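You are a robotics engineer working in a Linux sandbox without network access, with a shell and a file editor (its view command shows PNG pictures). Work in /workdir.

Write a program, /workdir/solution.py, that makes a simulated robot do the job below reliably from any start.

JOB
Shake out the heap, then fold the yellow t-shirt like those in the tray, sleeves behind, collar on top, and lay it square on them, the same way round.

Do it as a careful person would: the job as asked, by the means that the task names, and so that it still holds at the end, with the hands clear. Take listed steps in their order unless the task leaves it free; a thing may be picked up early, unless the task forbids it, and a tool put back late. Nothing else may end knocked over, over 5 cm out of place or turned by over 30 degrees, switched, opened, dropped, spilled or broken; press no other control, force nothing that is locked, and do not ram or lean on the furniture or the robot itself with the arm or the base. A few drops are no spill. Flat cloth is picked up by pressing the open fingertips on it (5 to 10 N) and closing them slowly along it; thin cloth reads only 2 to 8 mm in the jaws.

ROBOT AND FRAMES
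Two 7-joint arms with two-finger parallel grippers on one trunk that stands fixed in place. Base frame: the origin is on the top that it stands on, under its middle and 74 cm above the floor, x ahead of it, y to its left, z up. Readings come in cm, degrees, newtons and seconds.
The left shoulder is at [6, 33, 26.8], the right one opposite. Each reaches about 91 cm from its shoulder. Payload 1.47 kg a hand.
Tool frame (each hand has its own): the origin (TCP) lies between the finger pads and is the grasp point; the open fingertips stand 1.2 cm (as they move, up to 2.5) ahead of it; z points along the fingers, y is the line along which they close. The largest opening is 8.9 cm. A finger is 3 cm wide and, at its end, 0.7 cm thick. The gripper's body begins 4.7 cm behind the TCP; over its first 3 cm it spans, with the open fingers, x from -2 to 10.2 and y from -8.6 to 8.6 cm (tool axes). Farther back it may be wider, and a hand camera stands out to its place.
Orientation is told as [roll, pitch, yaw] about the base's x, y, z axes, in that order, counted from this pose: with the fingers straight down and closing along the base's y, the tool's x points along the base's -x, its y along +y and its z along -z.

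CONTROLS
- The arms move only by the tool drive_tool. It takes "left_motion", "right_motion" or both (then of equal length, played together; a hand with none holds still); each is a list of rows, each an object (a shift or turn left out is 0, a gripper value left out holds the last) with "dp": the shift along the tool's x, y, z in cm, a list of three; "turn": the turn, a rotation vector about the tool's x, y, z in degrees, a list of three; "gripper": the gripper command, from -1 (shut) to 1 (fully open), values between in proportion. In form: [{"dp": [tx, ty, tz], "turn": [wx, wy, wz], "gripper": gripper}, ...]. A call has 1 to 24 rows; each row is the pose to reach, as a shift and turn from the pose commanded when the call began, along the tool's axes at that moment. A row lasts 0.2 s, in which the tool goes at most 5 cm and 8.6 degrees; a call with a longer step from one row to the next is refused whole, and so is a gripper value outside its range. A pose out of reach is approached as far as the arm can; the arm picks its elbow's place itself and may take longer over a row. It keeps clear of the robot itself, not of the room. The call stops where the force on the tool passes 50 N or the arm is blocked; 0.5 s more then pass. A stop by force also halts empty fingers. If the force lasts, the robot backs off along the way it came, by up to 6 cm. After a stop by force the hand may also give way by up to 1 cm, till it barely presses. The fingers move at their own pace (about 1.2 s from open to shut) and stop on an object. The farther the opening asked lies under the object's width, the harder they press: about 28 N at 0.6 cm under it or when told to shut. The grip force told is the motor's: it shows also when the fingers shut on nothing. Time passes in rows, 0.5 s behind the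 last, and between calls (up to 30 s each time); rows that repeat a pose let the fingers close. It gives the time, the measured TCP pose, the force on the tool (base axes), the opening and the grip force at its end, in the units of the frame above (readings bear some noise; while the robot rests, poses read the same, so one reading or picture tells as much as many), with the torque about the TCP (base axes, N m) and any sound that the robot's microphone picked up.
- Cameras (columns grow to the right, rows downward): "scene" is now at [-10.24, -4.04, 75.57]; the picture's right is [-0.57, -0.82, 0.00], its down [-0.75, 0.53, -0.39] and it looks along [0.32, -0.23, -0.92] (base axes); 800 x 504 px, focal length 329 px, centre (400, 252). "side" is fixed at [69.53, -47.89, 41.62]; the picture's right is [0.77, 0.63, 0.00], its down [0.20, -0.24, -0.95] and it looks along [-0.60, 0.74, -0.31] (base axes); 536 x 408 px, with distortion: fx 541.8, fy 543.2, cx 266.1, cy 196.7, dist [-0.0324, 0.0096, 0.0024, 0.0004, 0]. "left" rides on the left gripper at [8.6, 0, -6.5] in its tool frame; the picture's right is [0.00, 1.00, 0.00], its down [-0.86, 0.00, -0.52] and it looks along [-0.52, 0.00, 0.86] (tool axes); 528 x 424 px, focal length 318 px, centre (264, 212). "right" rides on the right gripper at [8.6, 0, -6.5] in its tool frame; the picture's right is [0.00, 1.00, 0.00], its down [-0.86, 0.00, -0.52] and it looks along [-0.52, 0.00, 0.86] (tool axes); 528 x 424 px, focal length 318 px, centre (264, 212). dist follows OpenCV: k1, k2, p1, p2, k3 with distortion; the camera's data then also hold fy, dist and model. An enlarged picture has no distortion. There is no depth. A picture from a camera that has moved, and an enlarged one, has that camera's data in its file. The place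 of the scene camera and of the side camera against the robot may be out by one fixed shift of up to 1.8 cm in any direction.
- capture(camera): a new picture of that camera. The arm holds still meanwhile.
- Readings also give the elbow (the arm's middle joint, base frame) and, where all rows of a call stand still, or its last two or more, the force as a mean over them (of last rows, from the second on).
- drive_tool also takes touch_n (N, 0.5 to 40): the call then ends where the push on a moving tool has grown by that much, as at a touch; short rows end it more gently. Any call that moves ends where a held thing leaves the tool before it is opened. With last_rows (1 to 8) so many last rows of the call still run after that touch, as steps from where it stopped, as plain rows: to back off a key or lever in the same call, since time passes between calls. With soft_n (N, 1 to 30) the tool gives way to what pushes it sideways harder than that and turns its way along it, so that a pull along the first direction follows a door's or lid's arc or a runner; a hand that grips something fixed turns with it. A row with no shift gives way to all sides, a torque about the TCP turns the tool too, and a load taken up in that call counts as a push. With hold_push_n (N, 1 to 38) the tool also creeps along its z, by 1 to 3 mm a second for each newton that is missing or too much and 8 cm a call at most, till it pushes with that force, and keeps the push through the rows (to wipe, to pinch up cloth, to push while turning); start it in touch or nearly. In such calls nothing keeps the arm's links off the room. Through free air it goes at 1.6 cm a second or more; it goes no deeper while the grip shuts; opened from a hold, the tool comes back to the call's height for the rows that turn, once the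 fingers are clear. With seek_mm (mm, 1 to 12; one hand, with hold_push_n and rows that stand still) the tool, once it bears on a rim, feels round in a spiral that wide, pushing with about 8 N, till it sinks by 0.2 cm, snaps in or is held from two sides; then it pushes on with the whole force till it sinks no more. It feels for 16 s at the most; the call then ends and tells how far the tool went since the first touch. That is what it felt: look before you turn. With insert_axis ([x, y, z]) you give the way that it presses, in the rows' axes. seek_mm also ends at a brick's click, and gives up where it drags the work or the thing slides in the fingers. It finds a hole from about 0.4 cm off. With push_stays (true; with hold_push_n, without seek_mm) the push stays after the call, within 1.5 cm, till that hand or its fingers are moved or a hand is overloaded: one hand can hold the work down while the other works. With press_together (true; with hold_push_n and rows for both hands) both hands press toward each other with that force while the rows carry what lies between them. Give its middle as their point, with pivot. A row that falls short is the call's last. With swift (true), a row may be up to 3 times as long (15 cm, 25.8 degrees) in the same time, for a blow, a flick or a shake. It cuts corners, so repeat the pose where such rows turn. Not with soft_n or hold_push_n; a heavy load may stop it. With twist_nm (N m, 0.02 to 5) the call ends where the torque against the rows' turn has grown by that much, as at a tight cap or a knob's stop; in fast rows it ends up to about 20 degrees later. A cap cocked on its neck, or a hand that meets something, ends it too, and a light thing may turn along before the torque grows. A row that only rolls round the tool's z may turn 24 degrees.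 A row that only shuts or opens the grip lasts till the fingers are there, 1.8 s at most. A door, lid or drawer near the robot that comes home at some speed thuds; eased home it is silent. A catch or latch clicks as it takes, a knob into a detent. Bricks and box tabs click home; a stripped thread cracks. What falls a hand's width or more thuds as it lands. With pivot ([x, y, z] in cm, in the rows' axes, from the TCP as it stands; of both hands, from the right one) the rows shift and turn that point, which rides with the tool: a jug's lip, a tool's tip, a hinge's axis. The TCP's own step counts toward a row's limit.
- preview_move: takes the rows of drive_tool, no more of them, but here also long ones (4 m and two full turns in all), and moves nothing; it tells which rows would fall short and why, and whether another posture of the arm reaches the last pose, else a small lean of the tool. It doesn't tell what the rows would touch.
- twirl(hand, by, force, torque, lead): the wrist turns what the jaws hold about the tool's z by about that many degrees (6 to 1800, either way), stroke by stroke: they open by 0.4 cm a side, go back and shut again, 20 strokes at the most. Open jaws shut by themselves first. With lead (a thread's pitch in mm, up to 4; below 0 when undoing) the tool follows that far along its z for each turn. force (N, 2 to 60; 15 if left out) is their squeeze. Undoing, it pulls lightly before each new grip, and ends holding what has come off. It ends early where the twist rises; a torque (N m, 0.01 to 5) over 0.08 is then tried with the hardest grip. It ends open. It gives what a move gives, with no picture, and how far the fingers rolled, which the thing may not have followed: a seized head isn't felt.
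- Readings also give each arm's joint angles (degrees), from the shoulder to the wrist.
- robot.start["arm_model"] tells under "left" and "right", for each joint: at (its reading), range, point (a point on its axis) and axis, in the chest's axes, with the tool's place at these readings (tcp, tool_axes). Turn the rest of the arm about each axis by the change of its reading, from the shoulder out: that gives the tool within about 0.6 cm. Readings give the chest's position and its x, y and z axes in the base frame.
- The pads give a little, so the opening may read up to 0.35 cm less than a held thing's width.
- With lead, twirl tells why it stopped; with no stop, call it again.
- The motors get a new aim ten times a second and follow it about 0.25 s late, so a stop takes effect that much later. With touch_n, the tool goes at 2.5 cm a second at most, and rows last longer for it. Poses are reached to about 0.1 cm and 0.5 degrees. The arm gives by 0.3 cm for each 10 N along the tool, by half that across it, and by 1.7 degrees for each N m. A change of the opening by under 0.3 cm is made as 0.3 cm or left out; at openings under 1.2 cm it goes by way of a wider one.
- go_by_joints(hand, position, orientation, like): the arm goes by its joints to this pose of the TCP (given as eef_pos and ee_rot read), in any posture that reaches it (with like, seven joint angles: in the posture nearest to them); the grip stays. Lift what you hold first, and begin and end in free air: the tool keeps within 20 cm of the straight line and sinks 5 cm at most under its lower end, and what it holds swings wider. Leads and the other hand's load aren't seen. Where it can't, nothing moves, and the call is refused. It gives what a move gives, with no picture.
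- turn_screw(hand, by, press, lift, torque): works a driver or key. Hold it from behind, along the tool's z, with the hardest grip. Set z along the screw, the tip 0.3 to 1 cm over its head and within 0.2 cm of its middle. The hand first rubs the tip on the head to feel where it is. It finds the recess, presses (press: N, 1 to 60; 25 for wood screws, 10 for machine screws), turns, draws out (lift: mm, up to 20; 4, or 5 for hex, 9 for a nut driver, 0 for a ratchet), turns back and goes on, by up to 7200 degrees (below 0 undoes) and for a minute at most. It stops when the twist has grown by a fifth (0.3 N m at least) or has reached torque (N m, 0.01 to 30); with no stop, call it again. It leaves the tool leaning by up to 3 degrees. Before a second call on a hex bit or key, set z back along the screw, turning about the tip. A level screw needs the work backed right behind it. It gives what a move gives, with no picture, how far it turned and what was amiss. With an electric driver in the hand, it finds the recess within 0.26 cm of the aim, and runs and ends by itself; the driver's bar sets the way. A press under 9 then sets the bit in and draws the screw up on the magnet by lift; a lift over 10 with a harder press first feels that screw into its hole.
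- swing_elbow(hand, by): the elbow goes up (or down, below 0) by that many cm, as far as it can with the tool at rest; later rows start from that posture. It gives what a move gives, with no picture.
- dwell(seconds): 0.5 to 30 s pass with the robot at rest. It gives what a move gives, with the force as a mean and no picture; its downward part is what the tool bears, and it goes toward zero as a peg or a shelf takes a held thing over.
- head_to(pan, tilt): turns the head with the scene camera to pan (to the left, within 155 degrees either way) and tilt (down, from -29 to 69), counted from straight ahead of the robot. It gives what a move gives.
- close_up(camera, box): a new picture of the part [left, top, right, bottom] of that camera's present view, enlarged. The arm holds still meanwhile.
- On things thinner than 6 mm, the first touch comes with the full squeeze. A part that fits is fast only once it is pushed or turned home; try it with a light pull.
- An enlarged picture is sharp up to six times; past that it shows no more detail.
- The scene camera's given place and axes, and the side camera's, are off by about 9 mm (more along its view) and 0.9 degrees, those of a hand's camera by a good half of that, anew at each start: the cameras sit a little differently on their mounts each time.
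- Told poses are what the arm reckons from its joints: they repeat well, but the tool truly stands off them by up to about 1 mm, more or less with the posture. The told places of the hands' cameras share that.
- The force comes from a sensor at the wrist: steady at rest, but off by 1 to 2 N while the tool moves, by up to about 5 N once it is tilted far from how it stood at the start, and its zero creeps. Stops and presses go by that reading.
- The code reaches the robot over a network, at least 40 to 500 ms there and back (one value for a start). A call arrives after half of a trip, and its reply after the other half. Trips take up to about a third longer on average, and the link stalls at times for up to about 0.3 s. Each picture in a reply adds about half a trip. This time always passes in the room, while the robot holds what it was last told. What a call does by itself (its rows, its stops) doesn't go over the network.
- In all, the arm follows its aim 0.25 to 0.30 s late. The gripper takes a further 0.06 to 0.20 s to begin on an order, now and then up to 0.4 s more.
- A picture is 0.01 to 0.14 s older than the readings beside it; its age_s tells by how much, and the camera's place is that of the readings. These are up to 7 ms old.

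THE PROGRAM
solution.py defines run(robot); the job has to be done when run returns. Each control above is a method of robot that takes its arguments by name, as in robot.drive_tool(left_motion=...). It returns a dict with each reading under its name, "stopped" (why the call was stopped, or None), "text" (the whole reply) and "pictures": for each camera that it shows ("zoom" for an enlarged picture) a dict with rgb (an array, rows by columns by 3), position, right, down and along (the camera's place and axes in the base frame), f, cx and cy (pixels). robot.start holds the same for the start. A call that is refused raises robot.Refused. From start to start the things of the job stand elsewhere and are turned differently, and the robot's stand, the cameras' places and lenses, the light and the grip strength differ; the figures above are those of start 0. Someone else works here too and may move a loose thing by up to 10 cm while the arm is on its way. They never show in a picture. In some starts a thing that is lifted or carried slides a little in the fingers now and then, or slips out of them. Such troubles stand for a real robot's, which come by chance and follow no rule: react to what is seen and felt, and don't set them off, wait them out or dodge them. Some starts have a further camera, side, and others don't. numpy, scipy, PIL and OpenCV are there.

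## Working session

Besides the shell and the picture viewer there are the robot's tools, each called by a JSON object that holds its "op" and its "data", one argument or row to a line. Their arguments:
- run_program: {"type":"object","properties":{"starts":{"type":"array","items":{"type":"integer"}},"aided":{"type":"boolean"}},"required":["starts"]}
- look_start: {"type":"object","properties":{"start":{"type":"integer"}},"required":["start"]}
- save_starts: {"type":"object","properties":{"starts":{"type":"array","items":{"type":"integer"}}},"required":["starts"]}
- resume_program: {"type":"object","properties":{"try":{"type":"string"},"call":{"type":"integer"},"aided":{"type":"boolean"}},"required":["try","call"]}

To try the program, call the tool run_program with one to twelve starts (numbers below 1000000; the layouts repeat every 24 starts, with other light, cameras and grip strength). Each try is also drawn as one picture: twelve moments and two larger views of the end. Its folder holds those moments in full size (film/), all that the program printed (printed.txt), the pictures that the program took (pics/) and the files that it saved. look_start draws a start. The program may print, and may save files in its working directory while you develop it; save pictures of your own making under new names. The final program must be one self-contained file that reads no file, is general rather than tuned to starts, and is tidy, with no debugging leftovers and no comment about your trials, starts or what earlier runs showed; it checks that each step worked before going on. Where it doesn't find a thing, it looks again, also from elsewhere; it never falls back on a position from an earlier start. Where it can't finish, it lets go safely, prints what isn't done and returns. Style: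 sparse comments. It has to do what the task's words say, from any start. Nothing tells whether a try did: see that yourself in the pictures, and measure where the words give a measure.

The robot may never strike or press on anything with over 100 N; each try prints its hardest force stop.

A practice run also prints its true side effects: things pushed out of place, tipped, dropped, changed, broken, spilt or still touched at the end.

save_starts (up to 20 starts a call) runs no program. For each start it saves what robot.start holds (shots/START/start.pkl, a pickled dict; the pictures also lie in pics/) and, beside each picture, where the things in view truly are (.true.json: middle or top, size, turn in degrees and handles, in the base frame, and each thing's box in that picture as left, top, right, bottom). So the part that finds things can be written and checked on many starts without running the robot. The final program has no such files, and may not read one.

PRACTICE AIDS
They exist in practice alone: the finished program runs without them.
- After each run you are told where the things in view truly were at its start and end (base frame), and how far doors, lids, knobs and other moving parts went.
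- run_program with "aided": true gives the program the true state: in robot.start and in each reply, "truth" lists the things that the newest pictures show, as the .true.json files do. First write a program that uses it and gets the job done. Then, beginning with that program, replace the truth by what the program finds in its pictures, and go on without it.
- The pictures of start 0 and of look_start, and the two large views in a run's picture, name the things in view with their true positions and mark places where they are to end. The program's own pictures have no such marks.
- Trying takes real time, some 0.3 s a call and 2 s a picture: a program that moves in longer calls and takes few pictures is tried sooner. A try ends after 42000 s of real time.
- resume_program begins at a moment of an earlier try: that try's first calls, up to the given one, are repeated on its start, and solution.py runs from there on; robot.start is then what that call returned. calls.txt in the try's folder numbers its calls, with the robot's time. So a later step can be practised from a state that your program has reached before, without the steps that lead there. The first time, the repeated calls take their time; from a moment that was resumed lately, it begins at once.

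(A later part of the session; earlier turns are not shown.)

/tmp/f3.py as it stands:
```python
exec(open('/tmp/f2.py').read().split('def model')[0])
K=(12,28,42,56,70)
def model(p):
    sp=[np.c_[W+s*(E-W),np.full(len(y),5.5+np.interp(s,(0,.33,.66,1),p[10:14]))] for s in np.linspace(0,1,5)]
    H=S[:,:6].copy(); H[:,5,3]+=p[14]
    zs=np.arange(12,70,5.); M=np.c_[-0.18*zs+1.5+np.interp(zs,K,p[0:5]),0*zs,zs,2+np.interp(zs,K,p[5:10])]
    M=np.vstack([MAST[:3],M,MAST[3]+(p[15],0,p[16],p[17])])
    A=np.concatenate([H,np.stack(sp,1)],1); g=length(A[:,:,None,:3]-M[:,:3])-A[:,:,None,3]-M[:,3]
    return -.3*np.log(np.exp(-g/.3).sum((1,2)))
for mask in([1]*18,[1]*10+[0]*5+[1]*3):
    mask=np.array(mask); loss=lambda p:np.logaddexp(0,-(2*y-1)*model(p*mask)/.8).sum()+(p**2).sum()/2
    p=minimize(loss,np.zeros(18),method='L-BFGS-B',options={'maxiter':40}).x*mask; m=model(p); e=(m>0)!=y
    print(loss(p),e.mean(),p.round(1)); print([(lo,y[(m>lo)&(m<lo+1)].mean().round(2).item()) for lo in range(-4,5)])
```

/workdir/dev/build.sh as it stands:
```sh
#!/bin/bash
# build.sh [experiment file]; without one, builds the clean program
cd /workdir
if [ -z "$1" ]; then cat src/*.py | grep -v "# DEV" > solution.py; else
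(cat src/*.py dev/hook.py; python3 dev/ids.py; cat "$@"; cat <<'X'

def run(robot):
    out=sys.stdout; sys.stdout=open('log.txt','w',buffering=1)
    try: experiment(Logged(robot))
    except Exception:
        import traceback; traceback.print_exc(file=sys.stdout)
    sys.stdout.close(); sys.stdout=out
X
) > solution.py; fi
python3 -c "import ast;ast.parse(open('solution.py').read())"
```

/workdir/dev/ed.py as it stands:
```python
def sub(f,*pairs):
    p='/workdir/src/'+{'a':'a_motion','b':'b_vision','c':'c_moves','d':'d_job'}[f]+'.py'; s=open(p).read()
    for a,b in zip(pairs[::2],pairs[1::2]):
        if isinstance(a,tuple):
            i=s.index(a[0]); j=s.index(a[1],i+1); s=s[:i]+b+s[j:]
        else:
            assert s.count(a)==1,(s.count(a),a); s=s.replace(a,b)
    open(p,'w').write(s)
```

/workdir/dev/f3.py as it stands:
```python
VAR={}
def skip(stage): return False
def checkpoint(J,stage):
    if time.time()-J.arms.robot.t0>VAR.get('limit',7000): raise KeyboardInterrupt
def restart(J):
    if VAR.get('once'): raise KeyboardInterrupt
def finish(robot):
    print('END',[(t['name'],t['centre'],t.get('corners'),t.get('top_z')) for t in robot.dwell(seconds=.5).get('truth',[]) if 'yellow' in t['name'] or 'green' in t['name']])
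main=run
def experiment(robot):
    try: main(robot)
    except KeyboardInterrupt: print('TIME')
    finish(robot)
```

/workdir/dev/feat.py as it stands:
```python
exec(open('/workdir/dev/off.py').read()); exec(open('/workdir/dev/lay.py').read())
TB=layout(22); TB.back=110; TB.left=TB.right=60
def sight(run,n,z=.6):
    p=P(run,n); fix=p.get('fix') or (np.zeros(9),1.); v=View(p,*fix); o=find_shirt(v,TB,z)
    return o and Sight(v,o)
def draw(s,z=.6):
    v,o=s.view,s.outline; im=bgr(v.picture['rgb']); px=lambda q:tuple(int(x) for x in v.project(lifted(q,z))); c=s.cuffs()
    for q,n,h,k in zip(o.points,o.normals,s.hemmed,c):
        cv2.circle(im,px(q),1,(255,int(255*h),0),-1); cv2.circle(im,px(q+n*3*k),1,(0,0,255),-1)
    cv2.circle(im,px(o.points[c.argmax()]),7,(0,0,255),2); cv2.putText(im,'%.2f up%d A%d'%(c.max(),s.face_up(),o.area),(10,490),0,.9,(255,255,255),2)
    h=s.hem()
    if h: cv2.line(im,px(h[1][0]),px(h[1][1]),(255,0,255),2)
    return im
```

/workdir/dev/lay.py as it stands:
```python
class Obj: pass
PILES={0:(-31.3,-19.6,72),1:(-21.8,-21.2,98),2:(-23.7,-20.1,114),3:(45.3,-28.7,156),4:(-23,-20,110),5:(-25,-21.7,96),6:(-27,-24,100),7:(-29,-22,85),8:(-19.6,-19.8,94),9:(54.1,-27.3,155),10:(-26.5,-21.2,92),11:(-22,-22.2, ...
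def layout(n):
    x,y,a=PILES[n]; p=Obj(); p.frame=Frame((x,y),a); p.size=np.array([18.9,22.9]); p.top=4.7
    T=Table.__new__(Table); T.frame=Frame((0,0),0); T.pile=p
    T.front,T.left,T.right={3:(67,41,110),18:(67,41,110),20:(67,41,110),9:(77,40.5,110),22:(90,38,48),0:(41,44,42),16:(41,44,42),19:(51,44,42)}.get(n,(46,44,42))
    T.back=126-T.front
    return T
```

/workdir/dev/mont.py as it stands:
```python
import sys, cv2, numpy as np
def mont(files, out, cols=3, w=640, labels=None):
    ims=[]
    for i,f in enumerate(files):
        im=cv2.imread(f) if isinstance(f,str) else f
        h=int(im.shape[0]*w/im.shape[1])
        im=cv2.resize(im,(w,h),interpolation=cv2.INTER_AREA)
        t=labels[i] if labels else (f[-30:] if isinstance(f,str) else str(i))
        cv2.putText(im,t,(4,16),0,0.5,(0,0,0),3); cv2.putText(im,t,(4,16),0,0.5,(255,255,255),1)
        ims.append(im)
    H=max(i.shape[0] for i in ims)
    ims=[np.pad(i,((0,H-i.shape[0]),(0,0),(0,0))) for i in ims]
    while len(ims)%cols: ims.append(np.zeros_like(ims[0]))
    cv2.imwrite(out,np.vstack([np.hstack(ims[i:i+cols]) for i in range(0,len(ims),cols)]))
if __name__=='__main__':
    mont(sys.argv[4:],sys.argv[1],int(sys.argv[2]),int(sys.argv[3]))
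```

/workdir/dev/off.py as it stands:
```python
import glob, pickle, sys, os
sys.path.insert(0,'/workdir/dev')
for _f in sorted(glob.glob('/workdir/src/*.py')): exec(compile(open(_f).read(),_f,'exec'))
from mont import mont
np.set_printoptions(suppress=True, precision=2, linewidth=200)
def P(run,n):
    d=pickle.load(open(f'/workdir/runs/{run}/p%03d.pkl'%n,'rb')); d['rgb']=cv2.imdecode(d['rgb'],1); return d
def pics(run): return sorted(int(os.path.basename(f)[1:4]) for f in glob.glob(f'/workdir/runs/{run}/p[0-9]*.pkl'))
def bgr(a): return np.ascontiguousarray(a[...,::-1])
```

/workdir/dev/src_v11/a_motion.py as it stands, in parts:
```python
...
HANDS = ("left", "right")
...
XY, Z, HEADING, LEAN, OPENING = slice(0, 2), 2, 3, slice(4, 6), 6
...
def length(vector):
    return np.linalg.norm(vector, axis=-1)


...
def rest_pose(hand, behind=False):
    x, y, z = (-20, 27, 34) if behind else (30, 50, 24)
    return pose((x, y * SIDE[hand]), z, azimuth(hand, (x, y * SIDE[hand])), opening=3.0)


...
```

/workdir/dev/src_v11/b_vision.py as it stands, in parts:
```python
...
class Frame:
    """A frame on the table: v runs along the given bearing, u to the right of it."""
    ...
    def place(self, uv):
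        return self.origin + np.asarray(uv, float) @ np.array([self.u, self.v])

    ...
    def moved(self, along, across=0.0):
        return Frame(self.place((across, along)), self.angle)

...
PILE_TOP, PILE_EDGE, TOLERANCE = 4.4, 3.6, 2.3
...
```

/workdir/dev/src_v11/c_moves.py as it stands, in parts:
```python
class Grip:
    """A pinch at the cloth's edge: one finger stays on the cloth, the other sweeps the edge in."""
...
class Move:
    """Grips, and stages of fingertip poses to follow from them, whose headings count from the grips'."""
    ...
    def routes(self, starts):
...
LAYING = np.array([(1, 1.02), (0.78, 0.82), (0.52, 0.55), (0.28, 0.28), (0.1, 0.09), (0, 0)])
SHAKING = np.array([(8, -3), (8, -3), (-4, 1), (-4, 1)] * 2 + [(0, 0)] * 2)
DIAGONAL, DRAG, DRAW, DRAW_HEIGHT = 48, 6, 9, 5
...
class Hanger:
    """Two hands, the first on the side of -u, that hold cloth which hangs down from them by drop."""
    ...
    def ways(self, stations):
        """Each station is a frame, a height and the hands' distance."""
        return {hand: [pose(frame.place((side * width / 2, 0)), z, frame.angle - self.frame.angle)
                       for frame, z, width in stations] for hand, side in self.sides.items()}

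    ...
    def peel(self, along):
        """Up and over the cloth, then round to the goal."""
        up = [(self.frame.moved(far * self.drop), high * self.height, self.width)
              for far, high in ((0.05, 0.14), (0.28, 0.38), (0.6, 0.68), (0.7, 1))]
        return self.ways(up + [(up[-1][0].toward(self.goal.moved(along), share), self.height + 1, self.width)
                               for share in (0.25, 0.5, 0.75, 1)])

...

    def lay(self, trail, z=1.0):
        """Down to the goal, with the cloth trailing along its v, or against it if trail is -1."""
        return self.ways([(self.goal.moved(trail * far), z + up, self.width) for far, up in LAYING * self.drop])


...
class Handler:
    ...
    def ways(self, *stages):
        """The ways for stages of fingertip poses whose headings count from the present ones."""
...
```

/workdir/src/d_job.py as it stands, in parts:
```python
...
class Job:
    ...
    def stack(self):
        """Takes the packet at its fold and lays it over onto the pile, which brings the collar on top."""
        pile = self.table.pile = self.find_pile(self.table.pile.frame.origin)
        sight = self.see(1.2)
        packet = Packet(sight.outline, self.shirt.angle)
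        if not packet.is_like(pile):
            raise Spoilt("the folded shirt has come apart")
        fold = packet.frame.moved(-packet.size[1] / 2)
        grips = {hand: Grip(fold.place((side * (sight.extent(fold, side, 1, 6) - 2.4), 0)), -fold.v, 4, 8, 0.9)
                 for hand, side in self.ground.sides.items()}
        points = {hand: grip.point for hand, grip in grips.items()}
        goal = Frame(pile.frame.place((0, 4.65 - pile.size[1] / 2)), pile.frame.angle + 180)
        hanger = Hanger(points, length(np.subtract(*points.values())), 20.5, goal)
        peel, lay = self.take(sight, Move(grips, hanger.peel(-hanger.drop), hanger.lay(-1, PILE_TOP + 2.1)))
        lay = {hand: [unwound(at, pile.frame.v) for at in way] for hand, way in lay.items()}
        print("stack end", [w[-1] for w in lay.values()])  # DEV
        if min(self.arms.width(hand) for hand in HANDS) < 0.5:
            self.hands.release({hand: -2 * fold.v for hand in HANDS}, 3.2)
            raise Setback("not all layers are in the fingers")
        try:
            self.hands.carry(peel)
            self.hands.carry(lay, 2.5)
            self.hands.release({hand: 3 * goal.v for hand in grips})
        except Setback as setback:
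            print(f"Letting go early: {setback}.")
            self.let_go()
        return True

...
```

```bash
cd /workdir; cat src/a_motion.py
```

```text
"""Shake out a heaped t-shirt, fold it and stack it on the pile in the tray.

Units are cm, degrees and newtons, in the robot's base frame.
"""
import contextlib
import itertools
import re

import cv2
import numpy as np
from scipy import ndimage
from scipy.optimize import least_squares
from scipy.spatial import cKDTree
from scipy.spatial.transform import Rotation

HANDS = ("left", "right")
OTHER = {"left": "right", "right": "left"}
SIDE = {"left": 1, "right": -1}
SHOULDER = {hand: np.array([6.0, 33.0 * SIDE[hand], 26.8]) for hand in HANDS}
UPPER_ARM, FOREARM, WRIST_OFFSET, HAND_LENGTH = 29.8, 35.1, 7.6, 24.7
FULL_OPENING = 8.9
TOOL_DOWN = np.diag([-1.0, 1.0, -1.0])

# A pose is [x, y, z, heading of the tool's x, lean of the wrist to x and to y, opening].
XY, Z, HEADING, LEAN, OPENING = slice(0, 2), 2, 3, slice(4, 6), 6


class Setback(Exception):
    """A step did not work; the job can go on from a fresh look."""


class OutOfReach(Setback):
    """The arms cannot do a move; nothing has been moved."""


class TrayMoved(Setback):
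    """The pile's colour shows beside its known place."""


class Spoilt(Exception):
    """The shirt has to be shaken out again."""


class GiveUp(Exception):
    """The job cannot be finished."""


def unit(vector):
    vector = np.asarray(vector, float)
    return vector / np.maximum(np.linalg.norm(vector, axis=-1, keepdims=True), 1e-9)


def length(vector):
    return np.linalg.norm(vector, axis=-1)


def direction(angle):
    return np.stack([np.cos(np.radians(angle)), np.sin(np.radians(angle))], -1)


def bearing(vector):
    vector = np.asarray(vector, float)
    return np.degrees(np.arctan2(vector[..., 1], vector[..., 0]))


def wrap(angle):
    return (angle + 180) % 360 - 180


def lifted(xy, z):
    xy = np.asarray(xy, float)
    return np.concatenate([xy, np.full(xy.shape[:-1] + (1,), float(z))], -1)


def pose(xy, z, heading, lean=(0, 0), opening=0.0):
    return np.array([xy[0], xy[1], z, heading, lean[0], lean[1], opening], float)


def altered(base, xy=None, z=None, heading=None, lean=None, opening=None):
    result = base.copy()
    for index, value in ((XY, xy), (Z, z), (HEADING, heading), (LEAN, lean), (OPENING, opening)):
        if value is not None:
            result[index] = value
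    return result


def tool_axes(poses):
    lean = np.radians(length(poses[..., LEAN]))[..., None]
    tool_z = -np.concatenate([np.sin(lean) * unit(poses[..., LEAN]), np.cos(lean)], -1)
    tool_x = unit(np.cross(tool_z, lifted(direction(poses[..., HEADING] + 90), 0)))
    return np.stack([tool_x, np.cross(tool_z, tool_x), tool_z], -1)


def tip_reach(opening):
    """How far the fingertips stand ahead of the TCP."""
    return 5.5 * np.sqrt(1 - (opening / 11 - 0.164) ** 2) - 3.0


def at_tips(poses, sign=1):
    """Poses of the TCP as poses of the point between the fingertips, or back with sign -1."""
    result = np.array(poses, float)
    result[..., :3] += sign * tip_reach(result[..., OPENING:]) * tool_axes(result)[..., 2]
    return result


def azimuth(hand, xy):
    """Bearing from the shoulder, continuous on the way through the robot's middle."""
    inward = -70 * SIDE[hand]
    return wrap(bearing(np.asarray(xy)[..., :2] - SHOULDER[hand][:2]) - inward) + inward


def rest_pose(hand, behind=False):
    x, y, z = (-20, 27, 34) if behind else (30, 50, 24)
    return pose((x, y * SIDE[hand]), z, azimuth(hand, (x, y * SIDE[hand])), opening=3.0)


def swing(hand, start, goal, count=6):
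    """Way points from start to goal round the arm's own column, tucked in where they pass the mast."""
    def polar(at):
        return np.r_[azimuth(hand, at), length(at[XY] - SHOULDER[hand][:2]), at[2:]]

    knots, marks = [polar(start), polar(goal)], [0, 1]
    behind = [abs(knot[0]) > 105 for knot in knots]
    if behind[0] != behind[1]:
        turns = [knot[HEADING] - knot[0] for knot in knots]
        for share, angle in zip((1 / 3, 2 / 3), (135, 75) if behind[0] else (75, 135)):
            angle *= -SIDE[hand]
            knots.insert(-1, pose((angle, 19.5), max(start[Z], goal[Z]), angle + np.interp(share, (0, 1), turns),
                                  opening=goal[OPENING]))
        marks = np.linspace(0, 1, 4)
    way = np.stack([np.interp(np.linspace(0, 1, count + 1)[1:], marks, column) for column in np.transpose(knots)], -1)
    way[:, XY] = SHOULDER[hand][:2] + way[:, 1:2] * direction(way[:, 0])
    return list(way)


def subdivide(ways, step, turn):
    """Cuts the hands' ways (start included) into common rows."""
    ways = {hand: np.array(way) for hand, way in ways.items()}
    need = 1e-3
    for way in ways.values():
        change = np.diff(way, axis=0)
        axes = tool_axes(way[:-1] + np.multiply.outer(np.linspace(0, 1, 13), change))
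        cosines = (np.sum(axes[1:] * axes[:-1], axis=(-1, -2)) - 1) / 2
        angle = 12 * np.degrees(np.arccos(np.clip(cosines, -1, 1))).max(0)
        need = np.maximum(need, np.maximum(length(change[:, :3]) / step, angle / turn))
    marks = np.concatenate([i + np.arange(1, n + 1) / n for i, n in enumerate(np.ceil(need))])
    return {hand: np.stack([np.interp(marks, np.arange(len(way)), column) for column in way.T], -1)
            for hand, way in ways.items()}


def arm_spheres(hand, poses):
    """A rough sphere model of the arm with its elbow up, and its margin to the joint limits."""
    axes = tool_axes(poses)
    tool_x, tool_y, tool_z = axes[..., 0], axes[..., 1], axes[..., 2]
    tcp, shoulder = poses[:, :3], SHOULDER[hand]
    top = tcp - HAND_LENGTH * tool_z
    outward = unit((top - shoulder) * (1, 1, 0))
    across = np.cross((0, 0, 1), outward)
    offset = unit(np.cross(across, tool_z))
    for _ in range(2):
        wrist = top + WRIST_OFFSET * offset
        span = length(wrist - shoulder)[:, None]
        line = unit(wrist - shoulder)
        foot = np.clip((span ** 2 + UPPER_ARM ** 2 - FOREARM ** 2) / (2 * span), -29, 29)
        up = unit(np.cross(line, across))
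        elbow = shoulder + foot * line + np.sqrt(UPPER_ARM ** 2 - foot ** 2) * up
        forearm = unit(elbow - wrist)
        forearm = unit(forearm + 0.23 * np.cross(across, forearm))
        offset = unit(forearm - tool_z * np.sum(forearm * tool_z, -1, keepdims=True) + 0.1 * offset)
    roll = np.degrees(np.arccos(np.clip(-np.sum(offset * tool_x, -1), -1, 1)))
    roll = np.maximum(roll, np.abs(poses[:, HEADING] - azimuth(hand, top)) - 30)
    bend = np.degrees(np.arccos(np.clip(-np.sum(forearm * tool_z, -1), -1, 1)))
    downward = np.degrees(np.arcsin(np.clip(np.sum(np.cross(forearm, across) * tool_z, -1), -1, 1)))
    limits = np.min([span[:, 0] - 12.5, 64.5 - span[:, 0], (172 - roll) / 6, (bend - 10) / 3,
                     downward / 3 + 1, (200 - np.abs(azimuth(hand, top))) / 3], axis=0)
    body = tcp - 8 * tool_z
    spheres = [(tcp, 2.5), (body + 4 * tool_y, 3.5), (body - 4 * tool_y, 3.5),
               (body + 10 * tool_x, 2.8), (tcp - 16 * tool_z, 4.5), (top, 5), (wrist, 5.5)]
    spheres += [(wrist + share * (elbow - wrist), 5.5) for share in (0.25, 0.5, 0.75, 1)]
    spheres += [((elbow + shoulder) / 2, 7)]
    return np.stack([np.c_[centre, np.full(len(poses), radius)] for centre, radius in spheres], 1), limits


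MAST = np.array([(0, 0, 2, 4.8), (3, 0, 8, 3), (-7, 0, 6, 4), (-12.2, 0, 76.5, 6)]
                + [(np.interp(z, (12, 28, 42, 56, 70), (-0.4, -5, -7.3, -6.9, -13.4)), 0, z,
                    np.interp(z, (12, 28, 42, 56, 70), (1.4, 2.3, 0.1, 6.2, 3.1))) for z in range(12, 70, 5)])
MAST_BERTH = np.outer((0, 0, 0, 0, 0, -0.9, 2.2, 2, -0.7, -1, 5.5, 0), (0, 0, 0, 1))
COLUMNS = {hand: np.array([(*SHOULDER[hand][:2], z, r) for z, r in ((2, 6.5), (10, 6), (18, 6), (27, 9))])
           for hand in HANDS}
LEANS = np.vstack([(0, 0)] + [size * direction(np.arange(count) * 360 / count)
                              for size, count in ((9, 8), (18, 12), (28, 12), (42, 12), (60, 12))])


def gap(spheres, others):
    spheres, others = spheres[..., :, None, :].astype(np.float32), others[..., None, :, :].astype(np.float32)
    apart = np.sqrt(sum((spheres[..., axis] - others[..., axis]) ** 2 for axis in range(3)))
    return (apart - spheres[..., 3] - others[..., 3]).min(axis=(-1, -2))


def arm_room(hand, poses):
    """The arm's spheres, and its least room in cm to the trunk, the table and the joint limits."""
    spheres, limits = arm_spheres(hand, poses.reshape(-1, 7))
    height = (spheres[:, 1:, 2] - spheres[:, 1:, 3]).min(1)
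    room = np.min([limits, 2 * height - 3, gap(spheres + MAST_BERTH, MAST), gap(spheres, COLUMNS[OTHER[hand]]),
                   gap(spheres[:, :6], COLUMNS[hand])], axis=0)
    return spheres.reshape(poses.shape[:-1] + (-1, 4)), room.reshape(poses.shape[:-1])


def cheapest_chain(costs, changes):
    total, trail = costs[0], []
    for cost in costs[1:]:
        trail.append((total + changes).argmin(1))
        total = (total + changes).min(1) + cost
    chain = [total.argmin()]
    for before in trail[::-1]:
        chain.append(before[chain[-1]])
    return chain[::-1]


class Posture:
    """The leans open to one hand along a way of its fingertips; the first pose is kept as it is."""

    def __init__(self, hand, tips):
        options = np.repeat(np.array(tips)[:, None], len(LEANS), 1)
        pinching = (options[..., Z] < 4) & (options[..., OPENING] > 3.5)
        closing = direction(options[..., HEADING] + 90)
        rocking = np.sum(closing * LEANS, -1)
        options[..., LEAN] += LEANS - (pinching * np.clip(rocking, -7, 7))[..., None] * closing
        self.options = at_tips(options.reshape(-1, 7), -1).reshape(options.shape)
        self.spheres, self.room = arm_room(hand, self.options)
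        askew = pinching * ((rocking / 13) ** 4 + (length(LEANS) / 30) ** 4)
        self.unfit = askew > 3.5
        self.effort = length(LEANS) / 60 + (length(LEANS) / 60) ** 2 + askew + 12 * self.unfit
        self.effort[0, 1:] = 1e6
        self.doubt = 1.5 * pinching[:, :1]

    def choose(self, other=None):
        room = self.room if other is None else np.minimum(self.room, gap(self.spheres, other[:, None]))
        costs = self.effort + np.maximum(3 + self.doubt - room, 0) ** 2 / 2
        self.chain = np.arange(len(costs)), cheapest_chain(costs, (length(LEANS - LEANS[:, None]) / 25) ** 2)
        self.way, self.margins, self.cost = self.options[self.chain], room[self.chain], costs[self.chain][1:].sum()
        return self.spheres[self.chain]

    def distrust(self, index):
        """Asks for more room round a pose that the arm turned out not to reach."""
        self.doubt[max(index - 1, 1):index + 2] += 2
        self.effort[index, self.chain[1][index]] += 10


class Route:
    """Ways for the hands' postures, cut into stages, with the tools leant so that the arms keep clear."""

    def __init__(self, starts, postures, counts):
        self.starts, self.postures, self.counts = starts, postures, counts
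        spheres = {hand: postures[hand].choose() if hand in postures else arm_room(hand, starts[hand][None])[0]
                   for hand in HANDS}
        for hand in [*postures, *postures][:2 * len(postures) - 1]:
            spheres[hand] = postures[hand].choose(spheres[OTHER[hand]])
        cuts = np.cumsum([1, *counts])
        self.ways = {hand: posture.way for hand, posture in postures.items()}
        self.stages = [{hand: list(way[start:end]) for hand, way in self.ways.items()}
                       for start, end in zip(cuts, cuts[1:])]
        self.margin = min(posture.margins[1:].min() for posture in postures.values())
        self.cost = sum(posture.cost for posture in postures.values())

    def resembles(self, other):
        return self.ways.keys() == other.ways.keys() and self.counts == other.counts and all(
            np.median(length(way[:, :4] - other.ways[hand][:, :4])) < 10 for hand, way in self.ways.items())

    def replanned(self):
        return Route(self.starts, self.postures, self.counts)

    def landmarks(self, count):
        """The indices of the poses that best describe the route."""
        points = np.hstack([way[:, :6] * (1, 1, 1, 0.15, 0.4, 0.4) for way in self.ways.values()])
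        kept = list(range(len(points)))
        while len(kept) > count + 1:
            before, at, after = points[kept[:-2]], points[kept[1:-1]], points[kept[2:]]
            del kept[1 + np.argmin(length(at - before) + length(after - at) - 0.9 * length(after - before))]
        return kept[1:]


class Arms:
    """Moves the hands along ways, which are lists of poses, one list a hand."""

    def __init__(self, robot):
        self.robot = robot
        self.state = robot.start
        self.opening = {hand: self.width(hand) for hand in HANDS}

    def call(self, name, **arguments):
        reply = getattr(self.robot, name)(**arguments)
        if "left_eef_pos" in reply:
            self.state = reply
        return reply

    def width(self, hand):
        return self.state[hand + "_width"]

    def force(self, hand):
        return np.array(self.state[hand + "_ft_force"], float)

    def at(self, hand):
        """The commanded pose: the measured one less what the arm gives under its load."""
        turn = Rotation.from_euler("xyz", self.state[hand + "_ee_rot"], degrees=True)
        axes = turn.as_matrix() @ TOOL_DOWN
        position = np.array(self.state[hand + "_eef_pos"]) - 0.025 * self.force(hand)
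        lean = unit(-axes[:2, 2]) * np.degrees(np.arccos(np.clip(-axes[2, 2], -1, 1)))
        near = azimuth(hand, position) + SIDE[hand] * self.state[hand + "_joint angles"][6]
        return pose(position, position[2], near + wrap(bearing(axes[:, 0]) - near), lean, self.opening[hand])

    def motions(self, rows):
        result = {}
        for hand, poses in rows.items():
            start = self.at(hand)
            frame = tool_axes(start)
            shifts = (poses[:, :3] - start[:3]) @ frame
            turns = Rotation.from_matrix(frame.T @ tool_axes(poses)).as_rotvec(degrees=True)
            grips = np.clip(2 * poses[:, OPENING] / FULL_OPENING - 1, -1, 1)
            result[hand + "_motion"] = [{"dp": dp.tolist(), "turn": turn.tolist(), "gripper": float(grip)}
                                        for dp, turn, grip in zip(shifts, turns, grips)]
        return result

    def follow(self, ways, step=4.0, **options):
        """Step is the travel a row; longer ones are run swiftly. A row that falls short is skipped."""
        if step > 4.2:
            options["swift"] = True
        skips = 0
        while any(len(way) for way in ways.values()):
            rows = subdivide({hand: [self.at(hand), *way] for hand, way in ways.items()},
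                             step, min(2.2 * step, 22) if step > 4.2 else 7.0)
            total = len(next(iter(rows.values())))
            count = -(-total // -(-total // 24))
            try:
                reply = self.call("drive_tool", **self.motions({hand: rows[hand][:count] for hand in rows}), **options)
            except self.robot.Refused as refusal:
                raise Setback(f"a move was refused: {refusal}")
            stopped = reply["stopped"]
            blocked = re.search(r"row (\d+) \((\w+) hand\).*robot's body", stopped or "")
            if blocked and self.spare_mast(blocked[2], 12):
                count, skips, stopped = int(blocked[1]) - 1, skips + 3, None
            short = re.search(r"out of reach[^:]*: row (\d+)", reply["text"])
            if short and int(short[1]) < count:
                count, skips = int(short[1]), skips + 1
            self.opening.update({hand: poses[max(count - 1, 0), OPENING] for hand, poses in rows.items()})
            if stopped and "touch_n" in options:
                return
            if stopped or skips > 6:
                raise Setback(stopped or "the way is out of reach")
            ways = {hand: poses[count:] for hand, poses in rows.items()}
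        if any(length(self.at(hand)[XY] - poses[-1, XY]) > 2 for hand, poses in rows.items()):
            raise Setback("a hand did not arrive")

    def vetted(self, route, tries=6):
        """The route, replanned till the robot's own preview finds it in reach, or None."""
        for _ in range(tries):
            route = route.replanned()
            marks = route.landmarks(24)
            rows = {hand: way[marks] for hand, way in route.ways.items()}
            try:
                reply = self.call("preview_move", **self.motions(rows))
            except self.robot.Refused:
                return route if route.margin > 0 else None
            short = re.findall(r"(left|right) hand would fall short: row (\d+)", reply["text"])
            if not short:
                return route
            for hand, row in short:
                print("short", hand, marks[int(row) - 1], route.ways[hand][marks[int(row) - 1]], route.postures[hand].margins[marks[int(row) - 1]])  # DEV
                route.postures[hand].distrust(marks[int(row) - 1])
        return None

    def poses(self):
        return {hand: self.at(hand) for hand in HANDS}

    def tip(self, hand):
        return at_tips(self.at(hand))

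    def route(self, tips):
        postures = {hand: Posture(hand, [self.tip(hand), *way]) for hand, way in tips.items()}
        return Route(self.poses(), postures, [len(next(iter(tips.values())))])

    def park(self, behind, hands=HANDS):
        """Takes the hands out of the camera's way, elbows up and wrists unwound."""
        goals = {hand: rest_pose(hand, behind) for hand in hands}
        far = [hand for hand in hands if length(self.at(hand)[:4] - goals[hand][:4]) > 3]
        while far:
            ways = {hand: swing(hand, self.tip(hand), at_tips(goals[hand])) for hand in far}
            route = self.route(ways)
            if route.margin < 2:
                route = max([route] + [self.route({hand: ways[hand]}) for hand in far], key=lambda r: r.margin)
            try:
                self.follow(route.stages[0], 9.0)
            except Setback:
                pass
            far = [hand for hand in far if hand not in route.stages[0]]
        for hand, goal in goals.items():
            angles = self.state[hand + "_joint angles"]
            if max(abs(angles[2]), abs(angles[4])) > 25 or length(self.at(hand)[:4] - goal[:4]) > 10:
                self.go_by_joints(hand, goal, (-SIDE[hand] * goal[HEADING], -35, 0, 140, 0, 75, 0))

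    def spare_mast(self, hand, least=0):
        """Swings the elbow of an arm that reaches past the mast away from it; tells whether there was need."""
        angles = np.array(self.state[hand + "_joint angles"])
        turn = min(max(angles[2] + 12, least), 158 - angles[0])
        near = angles[0] > 90 and abs(self.state[hand + "_elbow"][1]) < 27.5 and turn > 8
        if near:
            self.go_by_joints(hand, self.at(hand), angles + turn * np.array([1, 0, -1, 0, 0, 0, 0]))
        return near

    def go_by_joints(self, hand, goal, like):
        orientation = Rotation.from_matrix(tool_axes(goal) @ TOOL_DOWN).as_euler("xyz", degrees=True)
        with contextlib.suppress(self.robot.Refused):
            self.call("go_by_joints", hand=hand, position=goal[:3].tolist(), orientation=orientation.tolist(),
                      like=[float(angle) for angle in like])
```

```bash
cd /workdir; python3 - <<'E'
exec(open('dev/ed.py').read())
sub('c','''SHAKING = ''','''# The same onto a pile: the cloth's end first sinks behind the pile's edge, which bends it the right way.
LANDING = np.array([(1.17, 1.02), (1.02, 0.8), (0.78, 0.67), (0.5, 0.54), (0.27, 0.29), (0.1, 0.09), (0, 0)])
SHAKING = ''',
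'def lay(self, trail, z=1.0):','def lay(self, trail, z=1.0, profile=LAYING):',
'for far, up in LAYING * self.drop])','for far, up in profile * self.drop])')
sub('d','hanger.lay(-1, PILE_TOP + 2.1)))','hanger.lay(-1, PILE_TOP + 2.1, LANDING)))')
E
awk 'length>120 && !/# DEV/' src/*.py; cat dev/plan5.py; grep -h -E "^(pile|table)" runs/053_start622/log.txt runs/052*/log.txt 2>/dev/null | head; ls runs | awk -F_ '{print $1}' | uniq -c | tail -22; ls runs/053_start622 | head -20
```

```text
exec(open('/workdir/dev/off.py').read()); exec(open('/workdir/dev/lay.py').read())
np.set_printoptions(precision=1)
for n,v in ((1,10),(0,10),(7,10)):
    T=layout(n); b=True; G=Ground(T,b); S,F=G.folding_places(); R={h:rest_pose(h,b) for h in HANDS}; s=1
    def side(A,s,hs,v):
        g=dict(zip(hs,[Grip(A.place((s*23,33)),s*A.u,1.6),Grip(A.place((s*15.9,v)),s*A.u,1.9)]))
        return Move(g,{h:fold_arc(x.point,A.place(A.local(x.point)*(-1,1)+(s*18,0)),2) for h,x in g.items()})
    r=min((r for m in (side(F,s,HANDS,v),) for r in m.routes(R)),key=lambda r:r.cost)
    sp={h:arm_spheres(h,r.ways[h]) for h in HANDS}
    print(n,v,r.margin)
    for h in HANDS:
        print(h,'grip',r.stages[2][h][-1]); print('  lim ',sp[h][1][5:]); print('  mast',gap(sp[h][0]+MAST_BERTH,MAST)[5:]); print('  col ',gap(sp[h][0],COLUMNS[OTHER[h]])[5:])
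    print('  arms',gap(sp['left'][0],sp['right'][0])[5:])
pile [ 32.1 -20.6] 105.2441116990702 [19.  23.2]
pile [ 31.1 -21.8] 104.51877669320709 [18.8 23.1]
table 91.5 5.0 38.5 47.0 place [28.5 13.5] -12.0
pile [ 31.1 -21.8] 104.51910395333472 [18.9 23. ]
pile [-29.5 -19. ] 72.58284136413677 [18.4 22.2]
pile [-31.3 -21.3] 72.47870227123005 [19. 23.]
table 42.5 89.5 43.0 42.5 place [-27.  12.] 186.0
pile [-31.  -20.7] 72.45641985015915 [19. 23.]
pile [-31.  -20.8] 72.48529816200151 [19. 23.]
pile [-20.5 -19.8] 100.51806290705089 [19.  22.7]
      1 038
     12 039
     12 040
     12 041
     12 043
     12 045
      1 046
      1 047
     12 048
     12 050
     12 051
     12 052
     12 053
     12 054
     12 055
      1 056
      1 057
      1 058
      1 059
      1 060
      1 061
      1 062
calls.txt
film
film.png
log.txt
p004.pkl
p005.pkl
p006.pkl
p008.pkl
p009.pkl
p010.pkl
p012.pkl
p013.pkl
p014.pkl
p016.pkl
p017.pkl
p018.pkl
p019.pkl
p022.pkl
p024.pkl
p029.pkl
```

```bash
cd /workdir; cat > dev/plan6.py <<'E'
exec(open('/workdir/dev/off.py').read())
import re
np.set_printoptions(precision=1)
seen={}
for d in sorted(glob.glob('/workdir/runs/05[0-3]_*')):
    n=int(d.split('start')[1])%24
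    try: L=open(d+'/log.txt').read()
    except: continue
    num=lambda s:[float(x) for x in re.findall(r'-?\d+\.?\d*',s)]
    pl=re.findall(r'^pile (.*)',L,re.M); tb=re.findall(r'^table (.*)',L,re.M)
    if pl and tb: seen[n]=(num(pl[-1]),num(tb[-1]))
for n in sorted(seen):
    p,t=seen[n]; pile=Frame(p[:2],p[2]); F=Frame(t[4:6],t[6]); b=p[0]<5
    sides=dict(zip(HANDS[::-1] if b else HANDS,(-1,1))); R={h:rest_pose(h,b) for h in HANDS}
    fold=F.moved(20.5); out=[]
    for prof in (LAYING,LANDING):
        grips={h:Grip(fold.place((s*7,0)),-fold.v,4,8,.9) for h,s in sides.items()}; pts={h:g.point for h,g in grips.items()}
        goal=Frame(pile.place((0,4.65-11.5)),pile.angle+180); H=Hanger(pts,14,20.5,goal)
        r=min(Move(grips,H.peel(-20.5),H.lay(-1,PILE_TOP+2.1,prof)).routes(R),key=lambda r:r.cost)
        k=len(prof)
        out.append('m %.1f c %.1f lean %s'%(r.margin,r.cost,[np.round(length(w[-k:,LEAN])).astype(int).tolist() for w in r.ways.values()]))
    print(n,np.round(p[:3]),'\n   ',out[0],'\n   ',out[1])
E
python3 dev/plan6.py
```

```text
0 [-31. -21.  72.] 
    m 2.0 c 12.7 lean [[42, 42, 28, 18, 9, 9], [9, 9, 9, 9, 18, 18]] 
    m 2.0 c 14.0 lean [[42, 42, 28, 28, 18, 9, 9], [0, 0, 0, 9, 9, 18, 18]]
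1 [-21. -22. 100.] 
    m 2.3 c 21.1 lean [[18, 18, 18, 9, 0, 9], [9, 18, 28, 42, 60, 60]] 
    m 1.8 c 22.2 lean [[28, 28, 18, 18, 9, 0, 9], [9, 9, 9, 18, 42, 60, 60]]
2 [-24. -21. 116.] 
    m 2.0 c 28.3 lean [[42, 28, 28, 18, 9, 9], [0, 9, 28, 42, 60, 60]] 
    m 2.0 c 29.5 lean [[42, 42, 28, 28, 18, 9, 9], [0, 0, 9, 28, 42, 60, 60]]
3 [ 44. -33. 161.] 
    m 2.9 c 4.5 lean [[0, 0, 9, 9, 18, 18], [0, 0, 0, 0, 0, 0]] 
    m 2.7 c 4.5 lean [[0, 0, 0, 9, 9, 18, 18], [0, 0, 0, 0, 0, 0, 0]]
4 [-24. -17. 115.] 
    m 1.7 c 25.5 lean [[42, 42, 28, 28, 9, 0], [0, 0, 9, 18, 28, 42]] 
    m 1.7 c 27.1 lean [[60, 42, 42, 28, 9, 0, 0], [0, 0, 0, 9, 28, 42, 42]]
5 [-26. -23.  96.] 
    m 1.9 c 19.9 lean [[28, 18, 18, 9, 9, 9], [9, 18, 28, 42, 42, 42]] 
    m 1.9 c 20.4 lean [[28, 28, 18, 18, 9, 9, 9], [0, 0, 9, 28, 42, 42, 42]]
7 [-28. -22.  85.] 
    m 1.9 c 16.1 lean [[60, 42, 42, 28, 18, 18], [0, 0, 9, 18, 28, 28]] 
    m 2.0 c 17.7 lean [[60, 60, 42, 42, 28, 18, 18], [0, 0, 9, 18, 28, 28, 28]]
8 [-20. -22.  94.] 
    m 1.9 c 21.1 lean [[18, 18, 18, 9, 9, 9], [18, 18, 28, 42, 60, 60]] 
    m 2.2 c 21.9 lean [[18, 18, 18, 18, 9, 9, 9], [18, 18, 18, 28, 42, 60, 60]]
9 [ 54. -27. 157.] 
    m 3.1 c 3.7 lean [[0, 9, 9, 18, 28, 28], [0, 0, 0, 0, 0, 0]] 
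    m 3.1 c 3.5 lean [[0, 0, 0, 9, 18, 28, 28], [0, 0, 0, 0, 0, 0, 0]]
13 [-24. -19. 111.] 
    m 1.8 c 27.7 lean [[42, 28, 28, 18, 9, 0], [0, 9, 18, 28, 42, 60]] 
    m 1.7 c 29.8 lean [[42, 42, 28, 28, 18, 9, 0], [0, 0, 9, 18, 28, 42, 60]]
17 [-24. -20. 118.] 
    m 2.4 c 26.2 lean [[42, 42, 28, 18, 9, 9], [0, 9, 18, 42, 60, 60]] 
    m 2.4 c 27.0 lean [[42, 42, 28, 28, 18, 9, 9], [0, 0, 9, 18, 42, 60, 60]]
18 [ 43. -33. 171.] 
    m 2.6 c 7.1 lean [[0, 0, 9, 9, 18, 18], [0, 0, 0, 0, 0, 0]] 
    m 2.6 c 7.1 lean [[0, 0, 0, 9, 9, 18, 18], [0, 0, 0, 0, 0, 0, 0]]
19 [-23. -17. 110.] 
    m 1.5 c 25.9 lean [[42, 28, 18, 9, 0, 0], [0, 9, 18, 28, 42, 42]] 
    m 1.1 c 31.3 lean [[60, 42, 42, 28, 18, 9, 9], [0, 0, 0, 9, 18, 28, 28]]
20 [  40.  -30. -158.] 
    m 1.5 c 7.9 lean [[28, 28, 28, 18, 18, 18], [0, 0, 0, 0, 0, 0]] 
    m 2.2 c 7.9 lean [[42, 28, 28, 28, 18, 18, 18], [0, 0, 0, 0, 0, 0, 0]]
22 [ 31. -22. 105.] 
    m 2.1 c 17.0 lean [[28, 28, 28, 28, 28, 28], [0, 0, 0, 0, 0, 9]] 
    m 2.1 c 17.7 lean [[28, 28, 28, 28, 28, 28, 28], [0, 0, 0, 0, 0, 0, 9]]
23 [-29. -19. 117.] 
    m 2.0 c 26.4 lean [[42, 28, 28, 28, 18, 18], [9, 9, 18, 28, 42, 42]] 
    m 2.0 c 27.7 lean [[42, 28, 28, 28, 28, 18, 18], [9, 9, 9, 18, 28, 42, 42]]
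```

```bash
cd /workdir; sed -i "s#runs/05\[0-3\]_\*#runs/0[345][0-9]_*#; s/for n in sorted(seen):/for n in (6,10,11,12,14,15,16,21):/" dev/plan6.py; python3 dev/plan6.py; dev/build.sh; python3 dev/mock.py | tail -4; diff <(cat dev/src_v11/*.py | grep -v "# DEV") solution.py
```

```text
6 [-27. -23. 102.] 
    m 1.9 c 20.2 lean [[28, 18, 18, 18, 9, 9], [9, 9, 18, 28, 42, 42]] 
    m 1.8 c 21.7 lean [[28, 28, 28, 28, 18, 9, 9], [0, 0, 9, 18, 28, 42, 42]]
10 [-27. -21.  99.] 
    m 2.1 c 18.9 lean [[28, 18, 18, 18, 9, 9], [0, 9, 18, 28, 42, 42]] 
    m 1.8 c 20.4 lean [[28, 28, 18, 18, 18, 9, 9], [0, 0, 9, 18, 28, 42, 42]]
11 [-21. -20.  92.] 
    m 1.5 c 21.3 lean [[18, 18, 18, 9, 0, 0], [18, 18, 18, 28, 42, 60]] 
    m 1.5 c 23.0 lean [[28, 18, 18, 18, 9, 0, 0], [18, 18, 18, 18, 28, 42, 60]]
12 [-16. -24.  96.] 
    m 0.8 c 25.7 lean [[9, 9, 9, 9, 9, 18], [28, 28, 28, 42, 60, 60]] 
    m 0.8 c 28.0 lean [[18, 9, 9, 9, 9, 9, 18], [28, 28, 28, 42, 42, 60, 60]]
14 [-18. -25.  91.] 
    m 1.4 c 21.6 lean [[9, 9, 9, 0, 9, 9], [28, 28, 28, 42, 60, 60]] 
    m 1.4 c 23.7 lean [[18, 9, 9, 9, 0, 9, 9], [18, 18, 18, 28, 42, 60, 60]]
15 [-28. -23.  90.] 
    m 2.4 c 15.6 lean [[28, 18, 18, 9, 9, 9], [0, 9, 18, 28, 28, 42]] 
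    m 2.4 c 16.4 lean [[28, 28, 18, 18, 9, 9, 9], [0, 0, 9, 18, 28, 28, 42]]
16 [-23. -21.  81.] 
    m 2.3 c 16.8 lean [[18, 18, 18, 9, 0, 0], [18, 18, 18, 28, 42, 42]] 
    m 1.9 c 18.2 lean [[18, 18, 18, 18, 9, 0, 0], [18, 18, 18, 18, 28, 42, 42]]
21 [-22. -20. 103.] 
    m 1.4 c 26.7 lean [[28, 28, 18, 18, 9, 0], [9, 9, 18, 28, 42, 60]] 
    m 1.4 c 27.6 lean [[42, 28, 18, 18, 18, 9, 0], [9, 9, 9, 18, 28, 42, 60]]
collar 0.0
packet [-28.22 -20.35] 85.9169566179796 [19.41 22.06] 0.944545880111088 0.2418314353286508
The shirt is folded and lies on the pile.
4.142922401428223
943a944,945
> # The same onto a pile: the cloth's end first sinks behind the pile's edge, which bends it the right way.
> LANDING = np.array([(1.17, 1.02), (1.02, 0.8), (0.78, 0.67), (0.5, 0.54), (0.27, 0.29), (0.1, 0.09), (0, 0)])
998c1000
<     def lay(self, trail, z=1.0):
---
>     def lay(self, trail, z=1.0, profile=LAYING):
1000c1002
<         return self.ways([(self.goal.moved(trail * far), z + up, self.width) for far, up in LAYING * self.drop])
---
>         return self.ways([(self.goal.moved(trail * far), z + up, self.width) for far, up in profile * self.drop])
1515c1517
<         peel, lay = self.take(sight, Move(grips, hanger.peel(-hanger.drop), hanger.lay(-1, PILE_TOP + 2.1)))
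---
>         peel, lay = self.take(sight, Move(grips, hanger.peel(-hanger.drop), hanger.lay(-1, PILE_TOP + 2.1, LANDING)))
```

```bash
cd /workdir; mkdir -p dev/src_v12; cp src/*.py dev/src_v12/; ls runs | grep -E "start(626|627|628|629|631|633|636|637|642|643|644|694)$"; grep -c DEV solution.py
```

```text
0
```

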